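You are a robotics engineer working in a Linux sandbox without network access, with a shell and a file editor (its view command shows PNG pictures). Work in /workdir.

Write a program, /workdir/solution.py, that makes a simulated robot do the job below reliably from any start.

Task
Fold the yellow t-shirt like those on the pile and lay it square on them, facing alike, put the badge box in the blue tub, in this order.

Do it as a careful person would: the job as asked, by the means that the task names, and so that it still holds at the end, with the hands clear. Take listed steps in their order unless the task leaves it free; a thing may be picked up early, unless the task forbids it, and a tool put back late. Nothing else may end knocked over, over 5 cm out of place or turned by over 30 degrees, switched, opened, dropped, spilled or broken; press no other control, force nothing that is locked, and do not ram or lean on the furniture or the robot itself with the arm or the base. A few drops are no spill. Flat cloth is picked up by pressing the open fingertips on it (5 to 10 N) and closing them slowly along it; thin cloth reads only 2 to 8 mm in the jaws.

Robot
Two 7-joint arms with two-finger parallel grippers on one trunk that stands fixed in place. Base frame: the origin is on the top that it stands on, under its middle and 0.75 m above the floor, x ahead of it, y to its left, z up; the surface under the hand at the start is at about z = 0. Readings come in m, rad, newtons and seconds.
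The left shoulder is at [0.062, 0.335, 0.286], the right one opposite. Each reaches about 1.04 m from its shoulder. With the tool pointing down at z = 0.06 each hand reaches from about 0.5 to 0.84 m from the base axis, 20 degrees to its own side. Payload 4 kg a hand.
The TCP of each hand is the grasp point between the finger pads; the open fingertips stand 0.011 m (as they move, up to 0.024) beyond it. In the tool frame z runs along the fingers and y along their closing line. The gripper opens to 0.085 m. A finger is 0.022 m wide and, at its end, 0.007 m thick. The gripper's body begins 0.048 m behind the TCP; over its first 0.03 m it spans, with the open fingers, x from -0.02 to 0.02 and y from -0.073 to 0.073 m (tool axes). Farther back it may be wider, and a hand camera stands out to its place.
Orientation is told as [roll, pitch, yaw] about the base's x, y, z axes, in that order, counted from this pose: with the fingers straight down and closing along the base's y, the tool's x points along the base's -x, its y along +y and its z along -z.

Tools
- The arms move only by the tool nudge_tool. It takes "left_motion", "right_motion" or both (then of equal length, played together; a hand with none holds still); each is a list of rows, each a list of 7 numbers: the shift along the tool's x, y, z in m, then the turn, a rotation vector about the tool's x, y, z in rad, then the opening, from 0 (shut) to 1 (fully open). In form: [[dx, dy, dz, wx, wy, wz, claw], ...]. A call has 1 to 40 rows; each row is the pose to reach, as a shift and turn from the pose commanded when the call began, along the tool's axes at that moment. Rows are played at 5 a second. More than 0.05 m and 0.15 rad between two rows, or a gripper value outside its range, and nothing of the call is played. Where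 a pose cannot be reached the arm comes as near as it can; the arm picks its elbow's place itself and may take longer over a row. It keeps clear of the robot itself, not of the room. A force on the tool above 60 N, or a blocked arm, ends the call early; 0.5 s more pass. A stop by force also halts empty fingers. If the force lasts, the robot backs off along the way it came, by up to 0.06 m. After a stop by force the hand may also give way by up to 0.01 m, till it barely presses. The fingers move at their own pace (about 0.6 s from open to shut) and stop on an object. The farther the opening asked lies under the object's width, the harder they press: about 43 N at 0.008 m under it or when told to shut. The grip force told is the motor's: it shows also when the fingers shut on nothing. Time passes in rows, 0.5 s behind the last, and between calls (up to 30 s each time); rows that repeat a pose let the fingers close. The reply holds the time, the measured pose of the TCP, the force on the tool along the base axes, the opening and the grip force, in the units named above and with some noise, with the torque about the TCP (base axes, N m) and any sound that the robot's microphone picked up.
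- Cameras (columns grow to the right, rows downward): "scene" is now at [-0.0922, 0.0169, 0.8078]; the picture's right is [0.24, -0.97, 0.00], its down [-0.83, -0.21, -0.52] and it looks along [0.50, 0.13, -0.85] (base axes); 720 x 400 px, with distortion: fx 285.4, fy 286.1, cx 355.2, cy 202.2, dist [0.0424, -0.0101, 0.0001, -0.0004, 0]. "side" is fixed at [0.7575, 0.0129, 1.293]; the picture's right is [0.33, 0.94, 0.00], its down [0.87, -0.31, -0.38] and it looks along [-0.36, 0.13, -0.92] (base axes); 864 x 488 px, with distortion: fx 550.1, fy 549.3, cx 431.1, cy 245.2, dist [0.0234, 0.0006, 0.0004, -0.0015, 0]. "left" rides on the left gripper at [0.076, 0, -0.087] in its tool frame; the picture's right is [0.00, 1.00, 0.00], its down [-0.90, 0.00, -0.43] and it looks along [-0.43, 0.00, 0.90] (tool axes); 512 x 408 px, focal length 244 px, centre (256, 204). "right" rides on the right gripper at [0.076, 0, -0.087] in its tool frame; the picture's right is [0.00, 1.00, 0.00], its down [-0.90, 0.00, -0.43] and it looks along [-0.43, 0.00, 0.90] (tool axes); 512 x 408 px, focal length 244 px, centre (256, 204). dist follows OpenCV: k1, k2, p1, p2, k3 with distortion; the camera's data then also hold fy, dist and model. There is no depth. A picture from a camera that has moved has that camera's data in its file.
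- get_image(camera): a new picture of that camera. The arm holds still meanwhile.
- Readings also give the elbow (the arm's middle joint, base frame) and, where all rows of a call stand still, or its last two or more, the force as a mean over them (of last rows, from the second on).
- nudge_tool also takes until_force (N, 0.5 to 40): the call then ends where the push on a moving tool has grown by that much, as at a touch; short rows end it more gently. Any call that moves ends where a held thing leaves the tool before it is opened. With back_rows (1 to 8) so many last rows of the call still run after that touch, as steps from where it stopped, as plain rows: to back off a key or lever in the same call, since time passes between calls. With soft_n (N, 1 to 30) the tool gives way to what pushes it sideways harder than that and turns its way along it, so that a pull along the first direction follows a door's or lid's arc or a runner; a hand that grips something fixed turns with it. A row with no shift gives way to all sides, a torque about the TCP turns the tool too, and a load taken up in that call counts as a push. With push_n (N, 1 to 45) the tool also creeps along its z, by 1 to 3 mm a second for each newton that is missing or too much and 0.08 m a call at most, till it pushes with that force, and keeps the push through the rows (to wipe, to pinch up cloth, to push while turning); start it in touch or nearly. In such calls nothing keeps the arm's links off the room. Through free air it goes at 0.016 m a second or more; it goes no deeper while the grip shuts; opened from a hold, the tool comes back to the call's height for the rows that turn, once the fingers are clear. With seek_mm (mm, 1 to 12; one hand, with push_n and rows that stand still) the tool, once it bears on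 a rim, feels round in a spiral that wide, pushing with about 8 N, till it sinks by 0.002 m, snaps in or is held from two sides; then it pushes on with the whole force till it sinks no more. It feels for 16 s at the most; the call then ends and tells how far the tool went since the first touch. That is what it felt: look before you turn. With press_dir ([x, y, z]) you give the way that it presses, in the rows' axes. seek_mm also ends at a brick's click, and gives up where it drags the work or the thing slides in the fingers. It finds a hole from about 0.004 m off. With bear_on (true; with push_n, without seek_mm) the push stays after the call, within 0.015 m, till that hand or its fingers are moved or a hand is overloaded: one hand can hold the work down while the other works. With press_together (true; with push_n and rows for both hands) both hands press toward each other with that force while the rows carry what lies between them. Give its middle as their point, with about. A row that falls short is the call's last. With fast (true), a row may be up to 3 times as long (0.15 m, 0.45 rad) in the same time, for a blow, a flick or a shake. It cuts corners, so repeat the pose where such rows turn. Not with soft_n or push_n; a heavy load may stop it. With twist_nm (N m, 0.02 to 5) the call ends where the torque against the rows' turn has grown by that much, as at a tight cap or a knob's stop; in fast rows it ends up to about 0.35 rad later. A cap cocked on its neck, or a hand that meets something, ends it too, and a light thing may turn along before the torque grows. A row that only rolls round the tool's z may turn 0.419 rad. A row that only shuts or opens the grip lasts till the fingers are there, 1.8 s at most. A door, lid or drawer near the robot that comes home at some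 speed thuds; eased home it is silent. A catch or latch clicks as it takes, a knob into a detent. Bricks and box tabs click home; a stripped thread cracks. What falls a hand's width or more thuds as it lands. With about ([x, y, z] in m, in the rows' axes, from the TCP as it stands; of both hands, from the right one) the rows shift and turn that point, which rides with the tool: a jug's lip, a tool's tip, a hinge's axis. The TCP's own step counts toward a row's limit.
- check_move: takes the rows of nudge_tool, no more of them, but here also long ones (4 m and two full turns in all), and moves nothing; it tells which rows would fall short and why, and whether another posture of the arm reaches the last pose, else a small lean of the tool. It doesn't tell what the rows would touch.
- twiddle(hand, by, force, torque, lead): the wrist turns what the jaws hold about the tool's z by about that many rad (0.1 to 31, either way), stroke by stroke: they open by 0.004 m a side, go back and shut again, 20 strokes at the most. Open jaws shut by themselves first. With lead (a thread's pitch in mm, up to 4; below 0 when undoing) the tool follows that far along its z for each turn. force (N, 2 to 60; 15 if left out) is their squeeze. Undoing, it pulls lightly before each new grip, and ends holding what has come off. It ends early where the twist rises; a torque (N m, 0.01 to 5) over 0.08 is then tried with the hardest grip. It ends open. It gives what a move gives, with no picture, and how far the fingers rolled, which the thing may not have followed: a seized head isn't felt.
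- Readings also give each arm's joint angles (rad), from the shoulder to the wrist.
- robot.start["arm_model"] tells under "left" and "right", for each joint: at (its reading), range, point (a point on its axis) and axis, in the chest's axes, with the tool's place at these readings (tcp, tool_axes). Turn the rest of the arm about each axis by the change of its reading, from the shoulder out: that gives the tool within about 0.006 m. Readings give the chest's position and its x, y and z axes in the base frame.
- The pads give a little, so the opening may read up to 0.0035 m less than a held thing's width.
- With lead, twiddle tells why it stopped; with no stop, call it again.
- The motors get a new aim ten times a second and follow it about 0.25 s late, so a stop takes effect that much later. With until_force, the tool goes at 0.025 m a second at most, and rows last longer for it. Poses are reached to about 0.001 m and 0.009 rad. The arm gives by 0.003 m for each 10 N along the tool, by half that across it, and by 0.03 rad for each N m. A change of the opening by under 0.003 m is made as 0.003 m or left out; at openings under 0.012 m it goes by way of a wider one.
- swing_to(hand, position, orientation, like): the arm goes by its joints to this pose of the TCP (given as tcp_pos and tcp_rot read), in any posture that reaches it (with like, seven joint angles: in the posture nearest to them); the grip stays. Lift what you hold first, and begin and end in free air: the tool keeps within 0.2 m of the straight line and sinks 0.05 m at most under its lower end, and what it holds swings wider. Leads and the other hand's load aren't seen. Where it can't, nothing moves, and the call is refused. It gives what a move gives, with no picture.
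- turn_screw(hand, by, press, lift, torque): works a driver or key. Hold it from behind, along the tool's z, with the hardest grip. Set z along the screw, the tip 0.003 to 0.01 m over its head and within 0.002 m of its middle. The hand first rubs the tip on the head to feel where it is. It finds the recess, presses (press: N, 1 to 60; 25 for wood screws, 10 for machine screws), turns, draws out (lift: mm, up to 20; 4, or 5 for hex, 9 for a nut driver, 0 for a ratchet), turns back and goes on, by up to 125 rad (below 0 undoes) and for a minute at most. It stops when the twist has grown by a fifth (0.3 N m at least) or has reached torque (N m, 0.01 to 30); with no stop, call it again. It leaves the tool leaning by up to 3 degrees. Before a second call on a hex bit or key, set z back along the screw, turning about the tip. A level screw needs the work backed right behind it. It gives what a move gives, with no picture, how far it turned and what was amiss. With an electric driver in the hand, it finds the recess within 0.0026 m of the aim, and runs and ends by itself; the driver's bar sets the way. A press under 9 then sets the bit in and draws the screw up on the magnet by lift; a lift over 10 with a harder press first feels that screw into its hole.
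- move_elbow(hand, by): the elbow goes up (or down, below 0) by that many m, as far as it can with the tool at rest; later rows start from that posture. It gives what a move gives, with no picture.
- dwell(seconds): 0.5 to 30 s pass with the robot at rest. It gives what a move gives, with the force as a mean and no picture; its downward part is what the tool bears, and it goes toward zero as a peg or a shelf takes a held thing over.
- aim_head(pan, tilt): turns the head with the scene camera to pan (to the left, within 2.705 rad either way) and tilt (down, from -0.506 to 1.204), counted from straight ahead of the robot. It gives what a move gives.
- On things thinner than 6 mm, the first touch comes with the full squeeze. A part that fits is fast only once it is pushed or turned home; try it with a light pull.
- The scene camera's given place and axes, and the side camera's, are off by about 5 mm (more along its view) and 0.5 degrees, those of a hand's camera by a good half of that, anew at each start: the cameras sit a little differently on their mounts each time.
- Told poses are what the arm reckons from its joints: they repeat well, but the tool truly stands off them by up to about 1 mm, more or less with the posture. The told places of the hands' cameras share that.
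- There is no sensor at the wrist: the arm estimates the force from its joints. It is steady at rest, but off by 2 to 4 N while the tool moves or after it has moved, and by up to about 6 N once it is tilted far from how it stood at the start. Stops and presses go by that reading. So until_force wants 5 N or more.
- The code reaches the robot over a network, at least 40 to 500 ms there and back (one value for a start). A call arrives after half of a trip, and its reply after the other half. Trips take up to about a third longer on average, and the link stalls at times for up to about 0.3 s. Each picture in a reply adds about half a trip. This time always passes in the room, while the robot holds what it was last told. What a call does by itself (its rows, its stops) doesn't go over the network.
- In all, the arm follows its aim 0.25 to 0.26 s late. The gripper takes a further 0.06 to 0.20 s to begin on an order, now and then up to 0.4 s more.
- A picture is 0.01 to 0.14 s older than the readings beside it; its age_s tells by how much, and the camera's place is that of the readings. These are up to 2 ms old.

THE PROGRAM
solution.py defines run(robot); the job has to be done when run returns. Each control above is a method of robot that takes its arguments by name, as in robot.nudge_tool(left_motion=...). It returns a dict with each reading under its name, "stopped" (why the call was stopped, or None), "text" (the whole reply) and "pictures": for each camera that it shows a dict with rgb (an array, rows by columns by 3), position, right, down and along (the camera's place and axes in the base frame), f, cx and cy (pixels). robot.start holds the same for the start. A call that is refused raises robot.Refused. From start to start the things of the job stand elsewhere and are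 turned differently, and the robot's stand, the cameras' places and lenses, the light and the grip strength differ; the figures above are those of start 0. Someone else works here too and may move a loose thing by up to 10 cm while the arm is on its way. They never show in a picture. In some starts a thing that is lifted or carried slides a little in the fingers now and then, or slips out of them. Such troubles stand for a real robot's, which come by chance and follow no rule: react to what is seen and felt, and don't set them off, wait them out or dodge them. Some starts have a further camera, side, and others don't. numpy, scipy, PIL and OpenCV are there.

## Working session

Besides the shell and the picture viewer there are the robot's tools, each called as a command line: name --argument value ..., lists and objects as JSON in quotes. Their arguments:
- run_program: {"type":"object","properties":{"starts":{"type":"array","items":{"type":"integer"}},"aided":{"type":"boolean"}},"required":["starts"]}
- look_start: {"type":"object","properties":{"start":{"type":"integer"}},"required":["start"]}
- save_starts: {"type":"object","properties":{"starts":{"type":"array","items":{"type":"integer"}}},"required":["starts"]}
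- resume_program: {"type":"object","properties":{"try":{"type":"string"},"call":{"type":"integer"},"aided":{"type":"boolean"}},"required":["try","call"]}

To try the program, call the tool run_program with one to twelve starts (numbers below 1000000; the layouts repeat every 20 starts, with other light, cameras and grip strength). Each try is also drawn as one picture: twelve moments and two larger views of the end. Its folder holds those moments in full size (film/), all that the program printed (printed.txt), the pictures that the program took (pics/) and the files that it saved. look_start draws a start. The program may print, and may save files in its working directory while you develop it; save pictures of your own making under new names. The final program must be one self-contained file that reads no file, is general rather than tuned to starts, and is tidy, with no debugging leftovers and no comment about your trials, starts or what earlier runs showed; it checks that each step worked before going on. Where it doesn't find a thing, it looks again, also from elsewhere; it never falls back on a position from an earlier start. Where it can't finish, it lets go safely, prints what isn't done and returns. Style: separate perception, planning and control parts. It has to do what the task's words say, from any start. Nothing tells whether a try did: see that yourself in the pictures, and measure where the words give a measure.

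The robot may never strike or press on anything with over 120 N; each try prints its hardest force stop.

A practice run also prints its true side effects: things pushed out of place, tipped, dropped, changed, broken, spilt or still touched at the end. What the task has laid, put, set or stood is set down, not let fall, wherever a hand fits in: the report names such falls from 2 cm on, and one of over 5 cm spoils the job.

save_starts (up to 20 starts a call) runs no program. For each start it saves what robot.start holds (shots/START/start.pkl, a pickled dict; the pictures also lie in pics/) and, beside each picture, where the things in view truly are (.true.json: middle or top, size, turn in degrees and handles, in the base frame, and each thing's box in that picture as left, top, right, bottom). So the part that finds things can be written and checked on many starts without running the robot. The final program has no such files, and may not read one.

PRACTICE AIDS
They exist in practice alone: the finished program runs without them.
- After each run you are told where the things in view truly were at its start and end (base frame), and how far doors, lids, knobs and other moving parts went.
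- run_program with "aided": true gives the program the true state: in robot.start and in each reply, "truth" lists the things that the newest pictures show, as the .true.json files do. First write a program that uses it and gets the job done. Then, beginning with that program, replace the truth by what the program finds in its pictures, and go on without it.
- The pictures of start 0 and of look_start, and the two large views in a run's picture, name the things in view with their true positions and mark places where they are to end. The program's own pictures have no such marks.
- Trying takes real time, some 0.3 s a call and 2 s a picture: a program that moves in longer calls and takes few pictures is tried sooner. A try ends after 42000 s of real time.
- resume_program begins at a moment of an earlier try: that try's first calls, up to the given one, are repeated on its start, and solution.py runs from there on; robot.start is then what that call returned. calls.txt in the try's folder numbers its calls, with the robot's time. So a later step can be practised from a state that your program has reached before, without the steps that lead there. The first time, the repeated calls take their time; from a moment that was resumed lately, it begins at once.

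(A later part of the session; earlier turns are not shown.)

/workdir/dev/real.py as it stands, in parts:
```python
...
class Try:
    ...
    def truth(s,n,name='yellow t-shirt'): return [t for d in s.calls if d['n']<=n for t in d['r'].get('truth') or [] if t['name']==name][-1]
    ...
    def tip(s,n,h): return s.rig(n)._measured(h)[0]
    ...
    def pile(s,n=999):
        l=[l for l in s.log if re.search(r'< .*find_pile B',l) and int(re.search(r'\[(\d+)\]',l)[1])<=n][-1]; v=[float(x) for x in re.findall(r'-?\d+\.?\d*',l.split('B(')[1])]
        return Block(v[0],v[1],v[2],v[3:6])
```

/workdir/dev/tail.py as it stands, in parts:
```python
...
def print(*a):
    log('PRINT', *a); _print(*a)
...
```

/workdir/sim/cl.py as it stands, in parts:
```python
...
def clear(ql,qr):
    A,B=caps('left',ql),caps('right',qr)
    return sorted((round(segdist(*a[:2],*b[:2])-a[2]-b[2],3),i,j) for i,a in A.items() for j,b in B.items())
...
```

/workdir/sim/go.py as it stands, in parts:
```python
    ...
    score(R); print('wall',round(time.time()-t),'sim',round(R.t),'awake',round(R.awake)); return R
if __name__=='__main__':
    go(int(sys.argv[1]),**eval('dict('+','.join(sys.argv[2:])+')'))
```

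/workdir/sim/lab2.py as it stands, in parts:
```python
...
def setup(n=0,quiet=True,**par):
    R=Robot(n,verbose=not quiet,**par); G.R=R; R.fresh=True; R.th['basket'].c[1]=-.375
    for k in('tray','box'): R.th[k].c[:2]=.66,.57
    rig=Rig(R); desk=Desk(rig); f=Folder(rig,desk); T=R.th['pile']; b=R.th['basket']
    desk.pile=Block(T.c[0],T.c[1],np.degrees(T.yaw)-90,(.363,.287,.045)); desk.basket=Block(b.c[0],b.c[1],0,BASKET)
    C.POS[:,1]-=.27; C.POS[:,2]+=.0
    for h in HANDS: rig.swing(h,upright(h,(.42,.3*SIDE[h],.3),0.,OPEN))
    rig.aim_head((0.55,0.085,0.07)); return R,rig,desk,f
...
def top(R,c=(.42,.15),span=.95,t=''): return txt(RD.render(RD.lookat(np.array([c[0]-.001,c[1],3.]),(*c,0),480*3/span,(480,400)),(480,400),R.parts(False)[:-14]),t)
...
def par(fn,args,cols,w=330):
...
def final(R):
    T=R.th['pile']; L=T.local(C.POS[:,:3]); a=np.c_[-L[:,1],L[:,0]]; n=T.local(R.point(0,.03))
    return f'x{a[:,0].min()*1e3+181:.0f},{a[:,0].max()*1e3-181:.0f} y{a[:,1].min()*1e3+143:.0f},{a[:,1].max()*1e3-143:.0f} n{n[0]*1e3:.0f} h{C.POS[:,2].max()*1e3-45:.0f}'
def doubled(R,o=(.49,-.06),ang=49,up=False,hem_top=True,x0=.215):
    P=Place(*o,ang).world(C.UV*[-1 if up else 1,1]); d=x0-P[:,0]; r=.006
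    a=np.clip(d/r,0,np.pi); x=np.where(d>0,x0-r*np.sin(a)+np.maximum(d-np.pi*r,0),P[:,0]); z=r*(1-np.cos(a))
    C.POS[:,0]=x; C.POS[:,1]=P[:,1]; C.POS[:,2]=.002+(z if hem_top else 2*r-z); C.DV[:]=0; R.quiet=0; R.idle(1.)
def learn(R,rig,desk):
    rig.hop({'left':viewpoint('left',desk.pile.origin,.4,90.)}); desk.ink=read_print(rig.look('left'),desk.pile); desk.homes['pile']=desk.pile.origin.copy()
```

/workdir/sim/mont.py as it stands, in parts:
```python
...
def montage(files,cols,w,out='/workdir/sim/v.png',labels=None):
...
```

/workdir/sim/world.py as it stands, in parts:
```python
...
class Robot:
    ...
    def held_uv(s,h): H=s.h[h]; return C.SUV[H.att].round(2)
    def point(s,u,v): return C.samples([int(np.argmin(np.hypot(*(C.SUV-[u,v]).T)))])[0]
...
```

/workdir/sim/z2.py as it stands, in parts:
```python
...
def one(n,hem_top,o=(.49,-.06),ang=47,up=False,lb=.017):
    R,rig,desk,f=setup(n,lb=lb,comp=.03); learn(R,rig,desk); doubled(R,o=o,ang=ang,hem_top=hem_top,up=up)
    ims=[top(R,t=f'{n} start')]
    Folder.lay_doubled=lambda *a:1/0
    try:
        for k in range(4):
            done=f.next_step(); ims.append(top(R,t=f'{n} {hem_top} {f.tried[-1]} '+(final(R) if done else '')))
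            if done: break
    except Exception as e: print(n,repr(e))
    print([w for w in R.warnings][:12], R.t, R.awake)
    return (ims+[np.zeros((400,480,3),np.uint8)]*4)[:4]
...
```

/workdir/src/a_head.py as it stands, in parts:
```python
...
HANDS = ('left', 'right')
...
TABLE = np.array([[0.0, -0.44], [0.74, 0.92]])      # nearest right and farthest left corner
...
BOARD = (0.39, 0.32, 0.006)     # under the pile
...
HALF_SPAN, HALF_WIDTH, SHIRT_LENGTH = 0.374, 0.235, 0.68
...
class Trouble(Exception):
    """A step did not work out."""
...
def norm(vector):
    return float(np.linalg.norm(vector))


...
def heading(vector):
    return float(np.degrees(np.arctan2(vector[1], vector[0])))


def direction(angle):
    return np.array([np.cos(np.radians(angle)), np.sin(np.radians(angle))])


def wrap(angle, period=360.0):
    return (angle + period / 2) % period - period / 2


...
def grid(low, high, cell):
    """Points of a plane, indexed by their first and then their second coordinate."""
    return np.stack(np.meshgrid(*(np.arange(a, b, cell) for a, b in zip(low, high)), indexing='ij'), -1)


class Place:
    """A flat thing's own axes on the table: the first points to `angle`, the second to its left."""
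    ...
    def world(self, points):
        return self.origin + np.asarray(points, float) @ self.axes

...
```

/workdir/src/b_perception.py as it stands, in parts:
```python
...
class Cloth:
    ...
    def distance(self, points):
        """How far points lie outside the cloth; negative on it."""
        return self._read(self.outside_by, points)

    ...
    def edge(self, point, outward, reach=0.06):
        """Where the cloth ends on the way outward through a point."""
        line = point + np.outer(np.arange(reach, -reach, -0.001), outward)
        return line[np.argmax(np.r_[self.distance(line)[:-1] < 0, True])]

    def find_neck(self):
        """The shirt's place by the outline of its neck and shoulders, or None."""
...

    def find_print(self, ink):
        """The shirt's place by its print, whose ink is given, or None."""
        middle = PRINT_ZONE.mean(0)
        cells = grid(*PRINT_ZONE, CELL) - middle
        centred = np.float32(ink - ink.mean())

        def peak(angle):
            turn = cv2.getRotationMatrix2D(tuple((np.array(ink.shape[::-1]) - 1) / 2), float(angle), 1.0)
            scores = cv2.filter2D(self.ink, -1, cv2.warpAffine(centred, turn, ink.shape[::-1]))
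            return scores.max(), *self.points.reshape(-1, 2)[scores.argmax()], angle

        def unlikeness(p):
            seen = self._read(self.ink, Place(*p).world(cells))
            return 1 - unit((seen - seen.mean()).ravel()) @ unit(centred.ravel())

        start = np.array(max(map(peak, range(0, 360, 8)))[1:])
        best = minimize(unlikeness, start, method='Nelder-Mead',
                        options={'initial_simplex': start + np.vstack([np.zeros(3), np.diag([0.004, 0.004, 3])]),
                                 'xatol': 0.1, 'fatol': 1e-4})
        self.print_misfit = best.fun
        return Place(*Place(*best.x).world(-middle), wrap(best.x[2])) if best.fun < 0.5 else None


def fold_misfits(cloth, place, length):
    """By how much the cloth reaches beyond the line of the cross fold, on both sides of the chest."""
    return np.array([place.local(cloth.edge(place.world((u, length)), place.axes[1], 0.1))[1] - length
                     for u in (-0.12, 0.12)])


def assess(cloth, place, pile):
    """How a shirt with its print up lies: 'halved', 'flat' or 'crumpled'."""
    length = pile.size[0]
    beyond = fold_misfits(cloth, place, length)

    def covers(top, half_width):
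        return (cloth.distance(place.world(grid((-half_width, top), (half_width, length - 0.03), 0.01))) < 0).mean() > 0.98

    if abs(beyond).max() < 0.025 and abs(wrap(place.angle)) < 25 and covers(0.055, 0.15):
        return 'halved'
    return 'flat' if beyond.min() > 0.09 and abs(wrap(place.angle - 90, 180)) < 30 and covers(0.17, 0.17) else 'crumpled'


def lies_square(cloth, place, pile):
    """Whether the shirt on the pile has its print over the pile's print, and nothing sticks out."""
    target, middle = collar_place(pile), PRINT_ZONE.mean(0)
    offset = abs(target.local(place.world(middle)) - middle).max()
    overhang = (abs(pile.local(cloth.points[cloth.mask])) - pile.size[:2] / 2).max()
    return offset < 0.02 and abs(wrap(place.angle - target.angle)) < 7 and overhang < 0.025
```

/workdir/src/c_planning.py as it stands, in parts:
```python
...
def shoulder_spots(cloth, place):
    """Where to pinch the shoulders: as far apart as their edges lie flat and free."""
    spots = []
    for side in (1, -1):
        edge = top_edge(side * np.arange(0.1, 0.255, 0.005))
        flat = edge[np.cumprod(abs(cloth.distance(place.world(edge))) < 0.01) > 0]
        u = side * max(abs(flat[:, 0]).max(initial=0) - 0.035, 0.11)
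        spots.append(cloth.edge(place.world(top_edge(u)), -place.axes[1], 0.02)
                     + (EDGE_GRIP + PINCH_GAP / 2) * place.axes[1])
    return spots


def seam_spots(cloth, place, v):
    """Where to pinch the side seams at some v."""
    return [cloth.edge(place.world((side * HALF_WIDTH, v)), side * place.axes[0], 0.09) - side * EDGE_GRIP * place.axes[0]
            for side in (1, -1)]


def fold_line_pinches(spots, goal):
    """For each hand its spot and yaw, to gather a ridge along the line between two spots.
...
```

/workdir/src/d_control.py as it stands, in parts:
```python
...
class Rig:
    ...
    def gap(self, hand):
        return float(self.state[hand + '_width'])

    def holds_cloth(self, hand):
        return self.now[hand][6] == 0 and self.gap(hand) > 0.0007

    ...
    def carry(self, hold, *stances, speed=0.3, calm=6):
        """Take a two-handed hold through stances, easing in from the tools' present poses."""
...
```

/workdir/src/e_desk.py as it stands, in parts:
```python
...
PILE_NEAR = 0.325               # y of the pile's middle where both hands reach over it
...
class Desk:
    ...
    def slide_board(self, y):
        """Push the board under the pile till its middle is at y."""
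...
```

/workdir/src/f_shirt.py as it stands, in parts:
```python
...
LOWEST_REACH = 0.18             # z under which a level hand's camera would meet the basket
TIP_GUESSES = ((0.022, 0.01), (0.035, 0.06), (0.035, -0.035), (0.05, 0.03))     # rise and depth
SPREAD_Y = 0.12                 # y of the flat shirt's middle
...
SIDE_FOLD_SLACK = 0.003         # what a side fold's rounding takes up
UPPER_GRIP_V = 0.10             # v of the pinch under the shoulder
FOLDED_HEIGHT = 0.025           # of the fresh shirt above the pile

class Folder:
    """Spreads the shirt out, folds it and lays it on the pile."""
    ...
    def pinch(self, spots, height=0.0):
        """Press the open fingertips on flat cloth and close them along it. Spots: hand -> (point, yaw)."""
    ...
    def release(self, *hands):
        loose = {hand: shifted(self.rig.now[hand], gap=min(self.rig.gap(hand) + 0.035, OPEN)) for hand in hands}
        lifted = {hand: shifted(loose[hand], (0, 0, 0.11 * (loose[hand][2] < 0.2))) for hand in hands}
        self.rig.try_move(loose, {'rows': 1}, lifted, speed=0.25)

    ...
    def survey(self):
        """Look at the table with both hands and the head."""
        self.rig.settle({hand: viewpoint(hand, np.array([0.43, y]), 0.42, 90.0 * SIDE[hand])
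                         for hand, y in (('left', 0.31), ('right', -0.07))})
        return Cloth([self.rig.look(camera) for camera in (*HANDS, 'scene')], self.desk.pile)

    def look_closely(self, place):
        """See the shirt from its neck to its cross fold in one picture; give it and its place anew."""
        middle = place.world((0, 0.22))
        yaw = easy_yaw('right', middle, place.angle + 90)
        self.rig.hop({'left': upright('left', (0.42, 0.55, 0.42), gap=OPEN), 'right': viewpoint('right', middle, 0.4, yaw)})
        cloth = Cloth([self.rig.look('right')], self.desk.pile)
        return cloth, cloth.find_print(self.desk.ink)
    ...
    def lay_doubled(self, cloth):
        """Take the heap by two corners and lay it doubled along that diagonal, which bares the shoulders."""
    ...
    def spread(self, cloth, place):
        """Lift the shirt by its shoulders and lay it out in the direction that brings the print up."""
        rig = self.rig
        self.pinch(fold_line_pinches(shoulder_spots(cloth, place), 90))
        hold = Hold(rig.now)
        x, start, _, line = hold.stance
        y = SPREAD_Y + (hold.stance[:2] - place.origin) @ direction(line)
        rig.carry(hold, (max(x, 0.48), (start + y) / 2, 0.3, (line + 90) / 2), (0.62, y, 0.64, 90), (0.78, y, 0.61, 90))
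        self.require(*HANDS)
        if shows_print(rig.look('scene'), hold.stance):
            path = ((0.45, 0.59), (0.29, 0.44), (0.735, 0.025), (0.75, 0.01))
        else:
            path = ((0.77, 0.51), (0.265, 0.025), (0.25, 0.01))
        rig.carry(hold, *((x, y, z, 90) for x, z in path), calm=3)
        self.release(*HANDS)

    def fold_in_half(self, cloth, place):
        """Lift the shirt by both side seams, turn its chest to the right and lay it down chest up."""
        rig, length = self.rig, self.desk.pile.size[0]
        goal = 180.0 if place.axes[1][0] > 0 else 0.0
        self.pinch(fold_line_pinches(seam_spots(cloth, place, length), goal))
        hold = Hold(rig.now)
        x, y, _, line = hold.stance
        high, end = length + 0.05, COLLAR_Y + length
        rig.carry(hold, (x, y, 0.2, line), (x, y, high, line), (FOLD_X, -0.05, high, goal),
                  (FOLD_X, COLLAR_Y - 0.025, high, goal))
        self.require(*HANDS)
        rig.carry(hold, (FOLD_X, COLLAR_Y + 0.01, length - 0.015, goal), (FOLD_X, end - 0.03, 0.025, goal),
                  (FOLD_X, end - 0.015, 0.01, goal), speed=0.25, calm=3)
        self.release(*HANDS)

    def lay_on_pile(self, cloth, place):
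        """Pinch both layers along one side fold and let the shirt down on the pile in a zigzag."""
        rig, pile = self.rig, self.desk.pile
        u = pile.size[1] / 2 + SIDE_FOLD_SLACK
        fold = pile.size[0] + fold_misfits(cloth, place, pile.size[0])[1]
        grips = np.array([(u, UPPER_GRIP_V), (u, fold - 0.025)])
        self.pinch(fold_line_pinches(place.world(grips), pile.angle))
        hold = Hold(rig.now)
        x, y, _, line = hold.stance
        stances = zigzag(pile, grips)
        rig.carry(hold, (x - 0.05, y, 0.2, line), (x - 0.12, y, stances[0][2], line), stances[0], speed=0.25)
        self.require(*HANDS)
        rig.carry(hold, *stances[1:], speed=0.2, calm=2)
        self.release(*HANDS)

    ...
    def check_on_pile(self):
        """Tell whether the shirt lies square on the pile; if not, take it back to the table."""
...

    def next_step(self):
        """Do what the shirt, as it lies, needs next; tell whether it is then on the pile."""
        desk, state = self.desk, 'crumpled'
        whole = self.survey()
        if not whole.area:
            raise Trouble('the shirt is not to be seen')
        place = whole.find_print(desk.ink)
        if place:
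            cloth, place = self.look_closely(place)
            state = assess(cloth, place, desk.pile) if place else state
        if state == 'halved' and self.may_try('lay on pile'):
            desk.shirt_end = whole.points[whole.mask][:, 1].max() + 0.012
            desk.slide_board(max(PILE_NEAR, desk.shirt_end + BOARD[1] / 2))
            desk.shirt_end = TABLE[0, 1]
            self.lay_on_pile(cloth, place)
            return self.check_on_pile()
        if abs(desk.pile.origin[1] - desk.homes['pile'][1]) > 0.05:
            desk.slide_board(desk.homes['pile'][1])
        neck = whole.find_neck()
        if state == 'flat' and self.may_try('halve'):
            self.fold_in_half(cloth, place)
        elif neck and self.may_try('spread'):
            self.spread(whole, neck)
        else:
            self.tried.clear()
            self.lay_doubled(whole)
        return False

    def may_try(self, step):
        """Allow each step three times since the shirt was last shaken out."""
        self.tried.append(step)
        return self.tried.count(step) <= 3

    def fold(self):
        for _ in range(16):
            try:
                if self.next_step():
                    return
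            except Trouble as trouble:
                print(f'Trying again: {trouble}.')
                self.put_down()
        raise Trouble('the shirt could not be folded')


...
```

```bash
cd /workdir; for s in 0 1 4 7; do echo == $s; sed -n '/pick_up$/,/< .*lay_doubled/p' runs/008_start$s/log.txt | grep -v "STATE\|get_image\|^>" | cut -c1-130 | grep -v "^        " | head -40; done
```

```text
== 0
   [32] nudge_tool 8 {'fast': True} t=62.6 dt=6.0 real=24 03:09 
   [34] nudge_tool 7  t=67.7 dt=5.1 real=382 03:15 
< [34] t=67.7 pick_up right
   [35] nudge_tool 20 {'fast': True} t=72.5 dt=4.8 real=592 03:25 
< [37] t=72.5 hanging_tip [ 0.602 -0.113  0.287]
< [39] t=72.5 hanging_tip [ 0.603 -0.129  0.284]
< [39] t=72.5 find_tip [ 0.602 -0.121  0.285]
   [40] nudge_tool 9 {'fast': True} t=77.6 dt=5.1 real=417 03:35 
< [40] t=77.6 take_tip None
   [41] nudge_tool 20 {'fast': True} t=82.5 dt=4.9 real=574 03:45 
   [42] nudge_tool 8 {'fast': True} t=86.7 dt=4.2 real=358 03:51 
< [42] t=86.7 hand_over None
< [44] t=86.7 hanging_tip [0.682 0.052 0.221]
< [46] t=86.7 hanging_tip [0.644 0.07  0.221]
< [48] t=86.7 hanging_tip [0.667 0.059 0.221]
< [48] t=86.7 find_tip [0.656 0.065 0.221]
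   [49] nudge_tool 6 {'fast': True} t=94.7 dt=8.0 real=415 04:02 
< [49] t=94.7 take_tip None
   [50] nudge_tool 16 {'fast': True} t=99.7 dt=5.0 real=494 04:10 
< [50] t=99.7 take_corners None
   [51] nudge_tool 15 {'fast': True} t=104.6 dt=4.9 real=387 04:16 
   stance [ 0.215  0.155  0.015 90.   ] 0.752
   [52] nudge_tool 5  t=106.8 dt=2.2 real=80 04:18 
< [52] t=106.8 lay_doubled None
   [92] nudge_tool 12 {'fast': True} t=197.8 dt=5.9 real=22 04:51 
   [94] nudge_tool 6 {'fast': True} t=200.6 dt=2.8 real=26 04:51 
   [95] nudge_tool 4 {'push_n': 8.0} t=207.8 dt=7.2 real=328 04:57 
< [95] t=207.8 pinch None
< [97] t=207.8 pick_up right
   [98] nudge_tool 18 {'fast': True} t=213.6 dt=5.8 real=239 05:01 
< [100] t=213.6 hanging_tip [ 0.586 -0.06   0.413]
< [102] t=213.6 hanging_tip [ 0.585 -0.058  0.413]
< [102] t=213.6 find_tip [ 0.586 -0.059  0.413]
   [103] nudge_tool 8 {'fast': True} t=220.1 dt=6.5 real=226 05:06 
< [103] t=220.1 take_tip None
STOPPED Fri Jan  1 05:06:56 2027
END 220.1 Fri Jan  1 05:06:56 2027
== 1
   [32] nudge_tool 8 {'fast': True} t=63.3 dt=4.9 real=16 03:09 
   [34] nudge_tool 7  t=67.7 dt=4.4 real=315 03:14 
< [34] t=67.7 pick_up right
   [35] nudge_tool 20 {'fast': True} t=72.6 dt=4.9 real=619 03:25 
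< [37] t=72.6 hanging_tip [ 0.614 -0.136  0.28 ]
< [39] t=72.6 hanging_tip [ 0.608 -0.139  0.28 ]
< [39] t=72.6 find_tip [ 0.611 -0.138  0.28 ]
   [40] nudge_tool 9 {'fast': True} t=77.6 dt=5.0 real=436 03:35 
< [40] t=77.6 take_tip None
   [41] nudge_tool 20 {'fast': True} t=82.3 dt=4.7 real=551 03:44 
   [42] nudge_tool 8 {'fast': True} t=86.2 dt=3.9 real=305 03:49 
< [42] t=86.2 hand_over None
< [44] t=86.2 hanging_tip [0.63  0.133 0.227]
< [46] t=86.2 hanging_tip [0.625 0.179 0.232]
< [48] t=86.2 hanging_tip [0.577 0.056 0.215]
< [50] t=86.2 hanging_tip [0.634 0.158 0.226]
< [52] t=86.2 hanging_tip [0.623 0.16  0.23 ]
< [52] t=86.2 find_tip [0.628 0.159 0.228]
   [53] nudge_tool 7 {'fast': True} t=97.5 dt=11.3 real=626 04:05 
< [53] t=97.5 take_tip None
   [54] nudge_tool 16 {'fast': True} t=103.5 dt=6.0 real=568 04:14 
< [54] t=103.5 take_corners None
   [55] nudge_tool 15 {'fast': True} t=107.6 dt=4.1 real=190 04:17 
   stance [ 0.215  0.155  0.015 90.   ] 0.749
   [56] nudge_tool 5  t=109.7 dt=2.1 real=81 04:19 
< [56] t=109.7 lay_doubled None
== 4
   [32] nudge_tool 8 {'fast': True} t=56.1 dt=4.2 real=17 03:09 
   [34] nudge_tool 6 {'fast': True} t=59.5 dt=3.4 real=250 03:13 
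< [34] t=59.5 pick_up right
   [35] nudge_tool 20 {'fast': True} t=64.1 dt=4.6 real=601 03:23 
< [37] t=64.1 hanging_tip [ 0.596 -0.123  0.283]
< [39] t=64.1 hanging_tip [ 0.606 -0.124  0.28 ]
< [39] t=64.1 find_tip [ 0.601 -0.123  0.282]
   [40] nudge_tool 9 {'fast': True} t=69.5 dt=5.4 real=564 03:34 
< [40] t=69.5 take_tip None
   [41] nudge_tool 20 {'fast': True} t=74.3 dt=4.8 real=572 03:44 
   [42] nudge_tool 8 {'fast': True} t=78.0 dt=3.7 real=301 03:49 
< [42] t=78.0 hand_over None
   [44] nudge_tool 1 {'fast': True} t=79.0 dt=1.0 real=83 03:51 
< [46] t=79.0 hanging_tip [0.609 0.086 0.208]
< [48] t=79.0 hanging_tip [0.634 0.074 0.208]
< [50] t=79.0 hanging_tip [0.653 0.066 0.214]
< [50] t=79.0 find_tip [0.644 0.07  0.211]
   [51] nudge_tool 6 {'fast': True} t=83.4 dt=4.4 real=258 03:56 
   [52] nudge_tool 3 {'fast': True} t=85.4 dt=2.0 real=139 03:59 
< [54] t=85.4 hanging_tip [0.679 0.105 0.244]
< [56] t=85.4 hanging_tip [0.679 0.105 0.246]
< [56] t=85.4 find_tip [0.679 0.105 0.245]
   [57] nudge_tool 7 {'fast': True} t=89.8 dt=4.4 real=290 04:04 
< [57] t=89.8 take_tip None
   [58] nudge_tool 16 {'fast': True} t=94.7 dt=4.9 real=439 04:12 
< [58] t=94.7 take_corners None
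   [59] nudge_tool 15 {'fast': True} t=98.6 dt=3.9 real=255 04:16 
   stance [ 0.215  0.155  0.015 90.   ] 0.732
   [60] nudge_tool 5  t=100.6 dt=2.0 real=74 04:17 
< [60] t=100.6 lay_doubled None
== 7
   [44] nudge_tool 8 {'fast': True} t=86.9 dt=6.3 real=32 03:11 
   [46] nudge_tool 7  t=94.9 dt=8.0 real=850 03:25 
< [46] t=94.9 pick_up right
   [47] nudge_tool 20 {'fast': True} t=99.7 dt=4.8 real=634 03:36 
< [49] t=99.7 hanging_tip [ 0.596 -0.116  0.281]
< [51] t=99.7 hanging_tip [ 0.596 -0.11   0.28 ]
< [51] t=99.7 find_tip [ 0.596 -0.113  0.28 ]
   [52] nudge_tool 9 {'fast': True} t=109.7 dt=10.0 real=1073 03:57 
< [52] t=109.7 take_tip None
   [53] nudge_tool 20 {'fast': True} t=114.7 dt=5.0 real=552 04:07 
   [54] nudge_tool 8 {'fast': True} t=118.6 dt=3.9 real=337 04:12 
< [54] t=118.6 hand_over None
   [56] nudge_tool 1 {'fast': True} t=120.1 dt=1.5 real=90 04:14 
< [58] t=120.1 hanging_tip [0.617 0.082 0.218]
< [60] t=120.1 hanging_tip [0.616 0.083 0.211]
< [60] t=120.1 find_tip [0.617 0.083 0.214]
   [61] nudge_tool 6 {'fast': True} t=126.9 dt=6.8 real=156 04:18 
< [61] t=126.9 take_tip None
   [62] nudge_tool 16 {'fast': True} t=132.2 dt=5.3 real=201 04:21 
< [62] t=132.2 take_corners None
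   [63] nudge_tool 15 {'fast': True} t=136.4 dt=4.2 real=158 04:24 
   stance [ 0.215  0.155  0.015 90.   ] 0.759
   [64] nudge_tool 5  t=138.6 dt=2.2 real=76 04:25 
< [64] t=138.6 lay_doubled None
   [104] nudge_tool 12 {'fast': True} t=229.7 dt=5.2 real=22 05:02 
   [106] nudge_tool 6 {'fast': True} t=232.4 dt=2.7 real=24 05:03 
   [107] nudge_tool 4 {'push_n': 8.0} t=236.0 dt=3.6 real=136 05:05 
< [107] t=236.0 pinch None
STOPPED Fri Jan  1 05:05:36 2027
END 236.0 Fri Jan  1 05:05:36 2027
```

```bash
cd /workdir; python - <<'E'
import sys; sys.path.insert(0,'dev')
from real import *
t=Try('008',2)
ims=[];lab=[]
for n in (47,48,51,52,60,70,71,83,84,89):
    c,f=t.files[n]; ims.append(cv2.imread(f)); lab.append(f'{n} {c}')
for n,(c,f) in t.files.items():
    if 89<n<101: ims.append(cv2.imread(f)); lab.append(f'{n} {c}')
mont.montage(ims[:12],4,520,labels=lab[:12])
for n in (40,48,49,50,72,85,86,88): tr=t.truth(n); print(n,tr['own_corners'],tr['neck'],[t.tip(n,h) for h in HANDS])
E
```

```text
40 [[0.68, -0.038, 0.442], [0.568, -0.114, 0.257], [0.563, -0.036, 0.4], [0.699, -0.068, 0.744]] [0.622, -0.022, 0.744] [array([ 0.582, -0.123,  0.278]), array([ 0.602, -0.083,  0.85 ])]
48 [[0.573, 0.175, 0.551], [0.581, 0.087, 0.987], [0.501, 0.076, 0.43], [0.546, 0.001, 0.189]] [0.663, 0.139, 0.279] [array([0.595, 0.08 , 0.97 ]), array([ 0.528, -0.075,  0.187])]
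49 [[0.576, 0.174, 0.55], [0.581, 0.087, 0.987], [0.508, 0.064, 0.43], [0.627, 0.094, 0.199]] [0.673, 0.142, 0.28] [array([0.596, 0.08 , 0.97 ]), array([0.651, 0.088, 0.247])]
50 [[0.722, 0.219, 0.214], [0.692, 0.534, 0.567], [0.66, 0.326, 0.087], [0.753, -0.194, 0.502]] [0.677, -0.028, 0.172] [array([0.698, 0.517, 0.55 ]), array([ 0.701, -0.209,  0.549])]
72 [[0.67, -0.043, 0.549], [0.617, -0.13, 0.721], [0.647, -0.02, 0.474], [0.662, -0.174, 0.19]] [0.588, 0.031, 0.316] [array([ 0.613, -0.139,  0.207]), array([ 0.602, -0.082,  0.85 ])]
85 [[0.525, 0.029, 0.375], [0.619, 0.197, 0.187], [0.533, 0.074, 0.347], [0.597, 0.142, 0.888]] [0.56, 0.154, 0.716] [array([0.595, 0.081, 0.97 ]), array([0.624, 0.199, 0.22 ])]
86 [[0.627, -0.053, 0.492], [0.694, -0.259, 0.55], [0.613, -0.071, 0.452], [0.708, 0.496, 0.455]] [0.645, 0.311, 0.429] [array([0.697, 0.534, 0.551]), array([ 0.701, -0.226,  0.548])]
88 [[0.568, 0.049, 0.002], [0.194, -0.245, 0.01], [0.375, 0.02, 0.001], [0.316, 0.541, 0.004]] [0.385, 0.389, 0.002] [array([0.216, 0.537, 0.123]), array([ 0.214, -0.224,  0.126])]
```

View /workdir/sim/v.png

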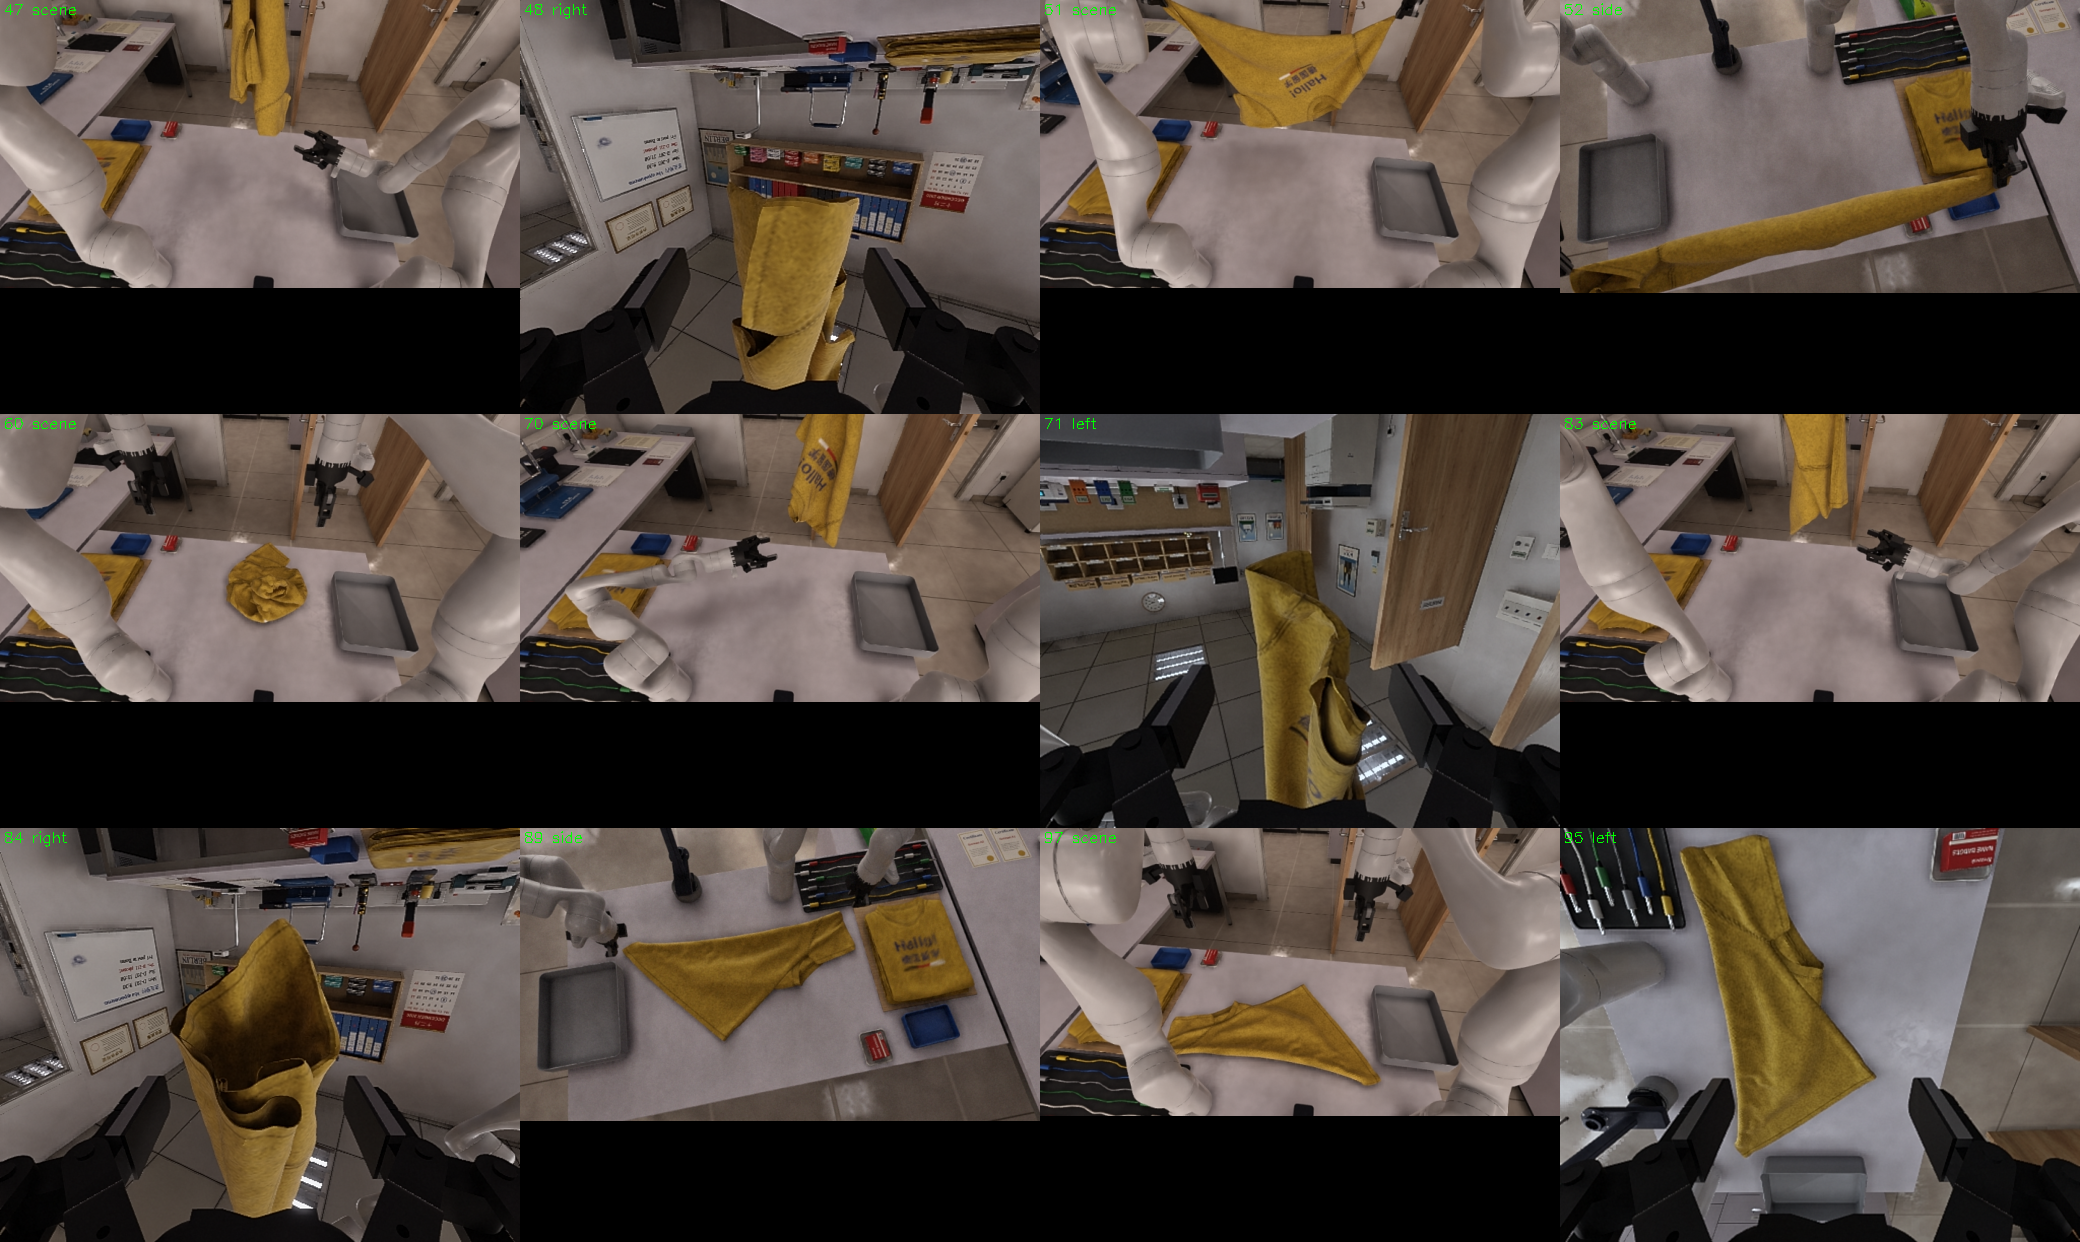

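```bash
cd /workdir; cat runs/00[3-8]*/log.txt | grep -o "w=-\?0\.00[01][0-9]* g=[0-9]*\|w=-\?0\.0 g=[0-9]*" | cut -d' ' -f1 | sort | uniq -c; mkdir -p old/v8; cp src/* old/v8/; python - <<'E'
import re
def sub(f,a,b,n=1):
    s=open(f).read(); assert s.count(a)>=1,(f,a); open(f,'w').write(s.replace(a,b,n))
A,B,Cc,D,E_,F=['src/'+x for x in 'a_head.py b_perception.py c_planning.py d_control.py e_desk.py f_shirt.py'.split()]
sub(D,"self.gap(hand) > 0.0007","self.gap(hand) > 0.0004")
sub(B,'''    def find_print(self, ink):''','''    def find_hem(self, toward):
        """The shirt's place by its hem, which is the cloth's end toward some heading, or None."""
        points = self.points[self.mask]
        if not len(points):
            return None
        left, right = (points[(points @ direction(toward + turn)).argmax()] for turn in (45, -45))
        if not 0.8 < norm(right - left) / (2 * HALF_WIDTH) < 1.1:
            return None
        rough = Place(*(left + right) / 2, heading(right - left))
        left, right = (self.edge(rough.world((u, 0)), rough.axes[1], 0.04) for u in (-0.16, 0.16))
        hem = Place(*(left + right) / 2, heading(right - left))
        return Place(*hem.world((0, -SHIRT_LENGTH)), hem.angle) if abs(wrap(hem.angle + 90 - toward)) < 25 else None

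    def find_print(self, ink):''')
s=open(B).read(); i=s.index('def assess'); j=s.index('def lies_square')
open(B,'w').write(s[:i]+'''def is_halved(cloth, place, pile):
    """Whether the shirt lies with its chest flat and its cross fold where the pile's shirts have theirs."""
    length = pile.size[0]
    chest = place.world(grid((-0.15, 0.055), (0.15, length - 0.03), 0.01))
    return (abs(fold_misfits(cloth, place, length)).max() < 0.025 and abs(wrap(place.angle)) < 25
            and (cloth.distance(chest) < 0).mean() > 0.98)


'''+s[j:])
sub(Cc,"np.arange(0.1, 0.255, 0.005)","np.arange(0.1, 0.24, 0.005)")
sub(F,"((0.022, 0.01), (0.035, 0.06)","((0.03, 0.01), (0.035, 0.06)")
sub(F,'''UPPER_GRIP_V = 0.10             # v of the pinch under the shoulder
''','''CROSS_FOLD_CREEP = 0.012        # how far beyond the pinched line the cross fold comes to lie
HEM_GRIP = 0.07                 # how far from the hem it is pinched together with the chest
''')
sub(F,'''        """Lift the shirt by its shoulders and lay it out in the direction that brings the print up."""''',
'''        """Lift the shirt by its shoulders and lay it out with the print up; give the hem's heading."""''')
sub(F,'''            path = ((0.45, 0.59), (0.29, 0.44), (0.735, 0.025), (0.75, 0.01))
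        else:
            path = ((0.77, 0.51), (0.265, 0.025), (0.25, 0.01))
        rig.carry(hold, *((x, y, z, 90) for x, z in path), calm=3)
        self.release(*HANDS)
''','''            toward, path = 180.0, ((0.45, 0.59), (0.29, 0.44), (0.735, 0.025), (0.75, 0.01))
        else:
            toward, path = 0.0, ((0.77, 0.53), (0.25, 0.26), (0.25, 0.02))
        rig.carry(hold, *((x, y, z, 90) for x, z in path), calm=3)
        self.release(*HANDS)
        return toward
''')
sub(F,'''    def fold_in_half(self, cloth, place):
        """Lift the shirt by both side seams, turn its chest to the right and lay it down chest up."""
        rig, length = self.rig, self.desk.pile.size[0]
        goal = 180.0 if place.axes[1][0] > 0 else 0.0
        self.pinch(fold_line_pinches(seam_spots(cloth, place, length), goal))
''','''    def fold_in_half(self, toward):
        """Lift the spread shirt by both side seams, turn its chest to the right and lay it down chest up."""
        rig, length, goal = self.rig, self.desk.pile.size[0], 180.0 - toward
        cloth = self.survey()
        place = cloth.find_hem(toward)
        if not place:
            raise Trouble('the hem does not lie flat')
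        self.pinch(fold_line_pinches(seam_spots(cloth, place, length - CROSS_FOLD_CREEP), goal))
''')
sub(F,"(u, UPPER_GRIP_V)","(u, 2 * fold - SHIRT_LENGTH + HEM_GRIP)")
s=open(F).read(); i=s.index('    def next_step'); j=s.index('    def fold(self)')
open(F,'w').write(s[:i]+'''    def next_step(self):
        """Do what the shirt, as it lies, needs next; tell whether it is then on the pile."""
        desk = self.desk
        whole = self.survey()
        if not whole.area:
            raise Trouble('the shirt is not to be seen')
        place = whole.find_print(desk.ink)
        if place:
            cloth, place = self.look_closely(place)
        if place and is_halved(cloth, place, desk.pile) and self.may_try('lay on pile'):
            desk.shirt_end = whole.points[whole.mask][:, 1].max() + 0.012
            desk.slide_board(max(PILE_NEAR, desk.shirt_end + BOARD[1] / 2))
            desk.shirt_end = TABLE[0, 1]
            self.lay_on_pile(cloth, place)
            return self.check_on_pile()
        if abs(desk.pile.origin[1] - desk.homes['pile'][1]) > 0.05:
            desk.slide_board(desk.homes['pile'][1])
        neck = whole.find_neck()
        if neck and self.may_try('spread'):
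            self.fold_in_half(self.spread(whole, neck))
        else:
            self.tried.clear()
            self.lay_doubled(whole)
        return False

    def may_try(self, step):
        """Allow each step three times since the shirt was last shaken out."""
        self.tried.append(step)
        return self.tried.count(step) <= 3

'''+s[j:])
E
sed -n 1,53p sim/go.py
```

```text
     90 w=0.0
      1 w=0.0007
      1 w=0.0015
      3 w=0.0016
      2 w=0.0019
"""run the whole program in the stand-in"""
import os,sys,time,shutil,glob,traceback,re
os.environ['OMP_NUM_THREADS']=os.environ['OPENBLAS_NUM_THREADS']='1'
from world import *
cv2.setNumThreads(1)
import mont
np.set_printoptions(precision=3,suppress=True,linewidth=200)
for _f in sorted(glob.glob('/workdir/src/?_*.py')): exec(compile(open(_f).read(),_f,'exec'))
def brief(x):
    if isinstance(x,Block): return f'B({x.origin} {x.angle:.0f} {x.size})'
    if isinstance(x,Place): return f'P({x.origin} {x.angle:.0f})'
    if isinstance(x,(tuple,list)): return '('+','.join(map(brief,x))+')'
    if isinstance(x,float): return f'{x:.3f}'
    return str(x) if isinstance(x,(str,int,np.ndarray,type(None),np.bool_)) else ''
R=None; STOP=[None,1]; QUIET=[False]
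class Stop(BaseException): pass
def trace(owner,name,state=False):
    get=(lambda:getattr(owner,name)) if owner else (lambda:globals()[name]); fn=get()
    def w(*a,**k):
        if QUIET[0]: return fn(*a,**k)
        if state: checkpoint(name,a[0])
        try: r=fn(*a,**k)
        except Trouble as e: print(f'[{R.calls}] t={R.t:.0f} {name} TROUBLE {e}'); raise
        print(f'[{R.calls}] t={R.t:.0f}/{R.awake:.0f} {name} {brief(r)}',*([{h:R.held_uv(h).mean(0).tolist() and np.round(R.held_uv(h).mean(0),2).tolist() for h in HANDS if len(R.h[h].att)}] if owner is Folder else []))
        if name==STOP[0]: STOP[1]-=1
        if STOP[1]<=0: raise Stop()
        return r
    setattr(owner,name,w) if owner else globals().__setitem__(name,w)
def checkpoint(name,f):
    R.save(f'{R.out}/ck{R.calls:03d}.pkl'); pickle.dump(({k:v for k,v in f.desk.__dict__.items() if k!='rig'},f.rig.now),open(f'{R.out}/ck{R.calls:03d}.st','wb'))
for n in('pick_up','find_tip','take_tip','hand_over','take_corners','lay_doubled','spread','fold_in_half','lay_on_pile','pinch','put_down'): trace(Folder,n)
trace(Folder,'next_step',True)
for n in('survey','find_basket','slide_basket','slide_board','slide_tray','put_box_in_tub'): trace(Desk,n)
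for n in('assess','shows_print'): trace(None,n)
def _wrapfind(name,attr):
    fn=getattr(Cloth,name)
    def f(self,*a):
        pl=fn(self,*a)
        if not QUIET[0]: print(f'   {name} {getattr(self,attr,9):.4f} {brief(pl)} area {self.area:.3f}')
        return pl
    setattr(Cloth,name,f)
_wrapfind('find_neck','neck_misfit'); _wrapfind('find_print','print_misfit')
_ft=Folder.take_tip
def _take_tip(self,holder):
    if R.fresh: R.rehang(holder); R.idle(.4)
    return _ft(self,holder)
Folder.take_tip=_take_tip
_pd=Folder.put_down; NTR=[0]
def _put_down(self):
    NTR[0]-=1
    if NTR[0]<0: raise Stop()
    return _pd(self)
Folder.put_down=_put_down
```

```bash
cd /workdir; sed -i "s/self.gap(hand) > 0.0004/self.gap(hand) > 0.0003/" src/d_control.py; sed -i "s/'assess'/'is_halved'/" sim/go.py dev/b1.py; cat > sim/z3.py <<'E'
from lab2 import *
def corners(R): return ' '.join(str(np.round(R.point(u,.675)[:3],3)) for u in(.225,-.225))
def one(n,hem_top,o=(.49,-.06),ang=47,up=False,lb=.017):
    R,rig,desk,f=setup(n,lb=lb,comp=.03); learn(R,rig,desk); doubled(R,o=o,ang=ang,hem_top=hem_top,up=up)
    ims=[top(R,t=f'{n} start')]
    Folder.lay_doubled=lambda *a:1/0
    sp=f.spread
    def spread(*a):
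        r=sp(*a); ims.append(top(R,t='spread')); print(n,'spread',corners(R)); return r
    f.spread=spread
    pi=f.pinch
    def pinch(*a):
        pi(*a); print(n,'pinch',{h:np.round(R.held_uv(h),2).tolist()[::4] for h in HANDS})
    f.pinch=pinch
    try:
        for k in range(3):
            done=f.next_step(); ims.append(top(R,t=f'{n} {hem_top} {f.tried[-1]} '+(final(R) if done else ''))); print(n,f.tried[-1],corners(R),'ymax',C.POS[:,1].max())
            if done: break
    except Exception as e: print(n,repr(e)); ims.append(top(R,t=repr(e)[:30]+final(R)))
    print([w for w in R.warnings][:12], R.t, R.awake)
    return (ims+[np.zeros((400,480,3),np.uint8)]*4)[:4]
if __name__=='__main__':
    par(one,[(0,1,(.47,-.078),49),(1,1,(.495,-.065),50),(2,1,(.45,-.089),46),(3,0,(.536,-.047),53)],4,420)
E
cd sim; time python z3.py
```

```text
0 pinch {'left': [[-0.2, 0.57], [0.19, 0.07], [-0.22, 0.59], [0.2, 0.09]], 'right': [[-0.32, 0.26], [-0.14, 0.1], [-0.3, 0.25], [-0.15, 0.08]]}
0 spread [0.472 0.38  0.014] [0.275 0.361 0.018]
0 Trouble('a spot on the table is out of reach')
[] 43.64000000000142 20.51999999999965
2 ZeroDivisionError('division by zero')
[] 21.959999999999816 4.259999999999997
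1 pinch {'left': [[-0.22, 0.63], [0.19, 0.08], [0.2, 0.1]], 'right': [[-0.34, 0.23], [-0.21, 0.12], [-0.31, 0.23]]}
1 spread [0.493 0.447 0.001] [0.266 0.354 0.013]
1 Trouble('the hem does not lie flat')
[] 43.84000000000145 15.779999999999752
3 pinch {'left': [[0.19, 0.07], [0.21, 0.12], [0.21, 0.1]], 'right': [[-0.21, 0.07], [-0.21, 0.09]]}
3 spread [0.553 0.363 0.001] [0.241 0.292 0.039]
3 Trouble('the hem does not lie flat')
[] 42.04000000000117 15.619999999999756
real	0m11.491s
user	0m19.883s
sys	0m0.210s
```

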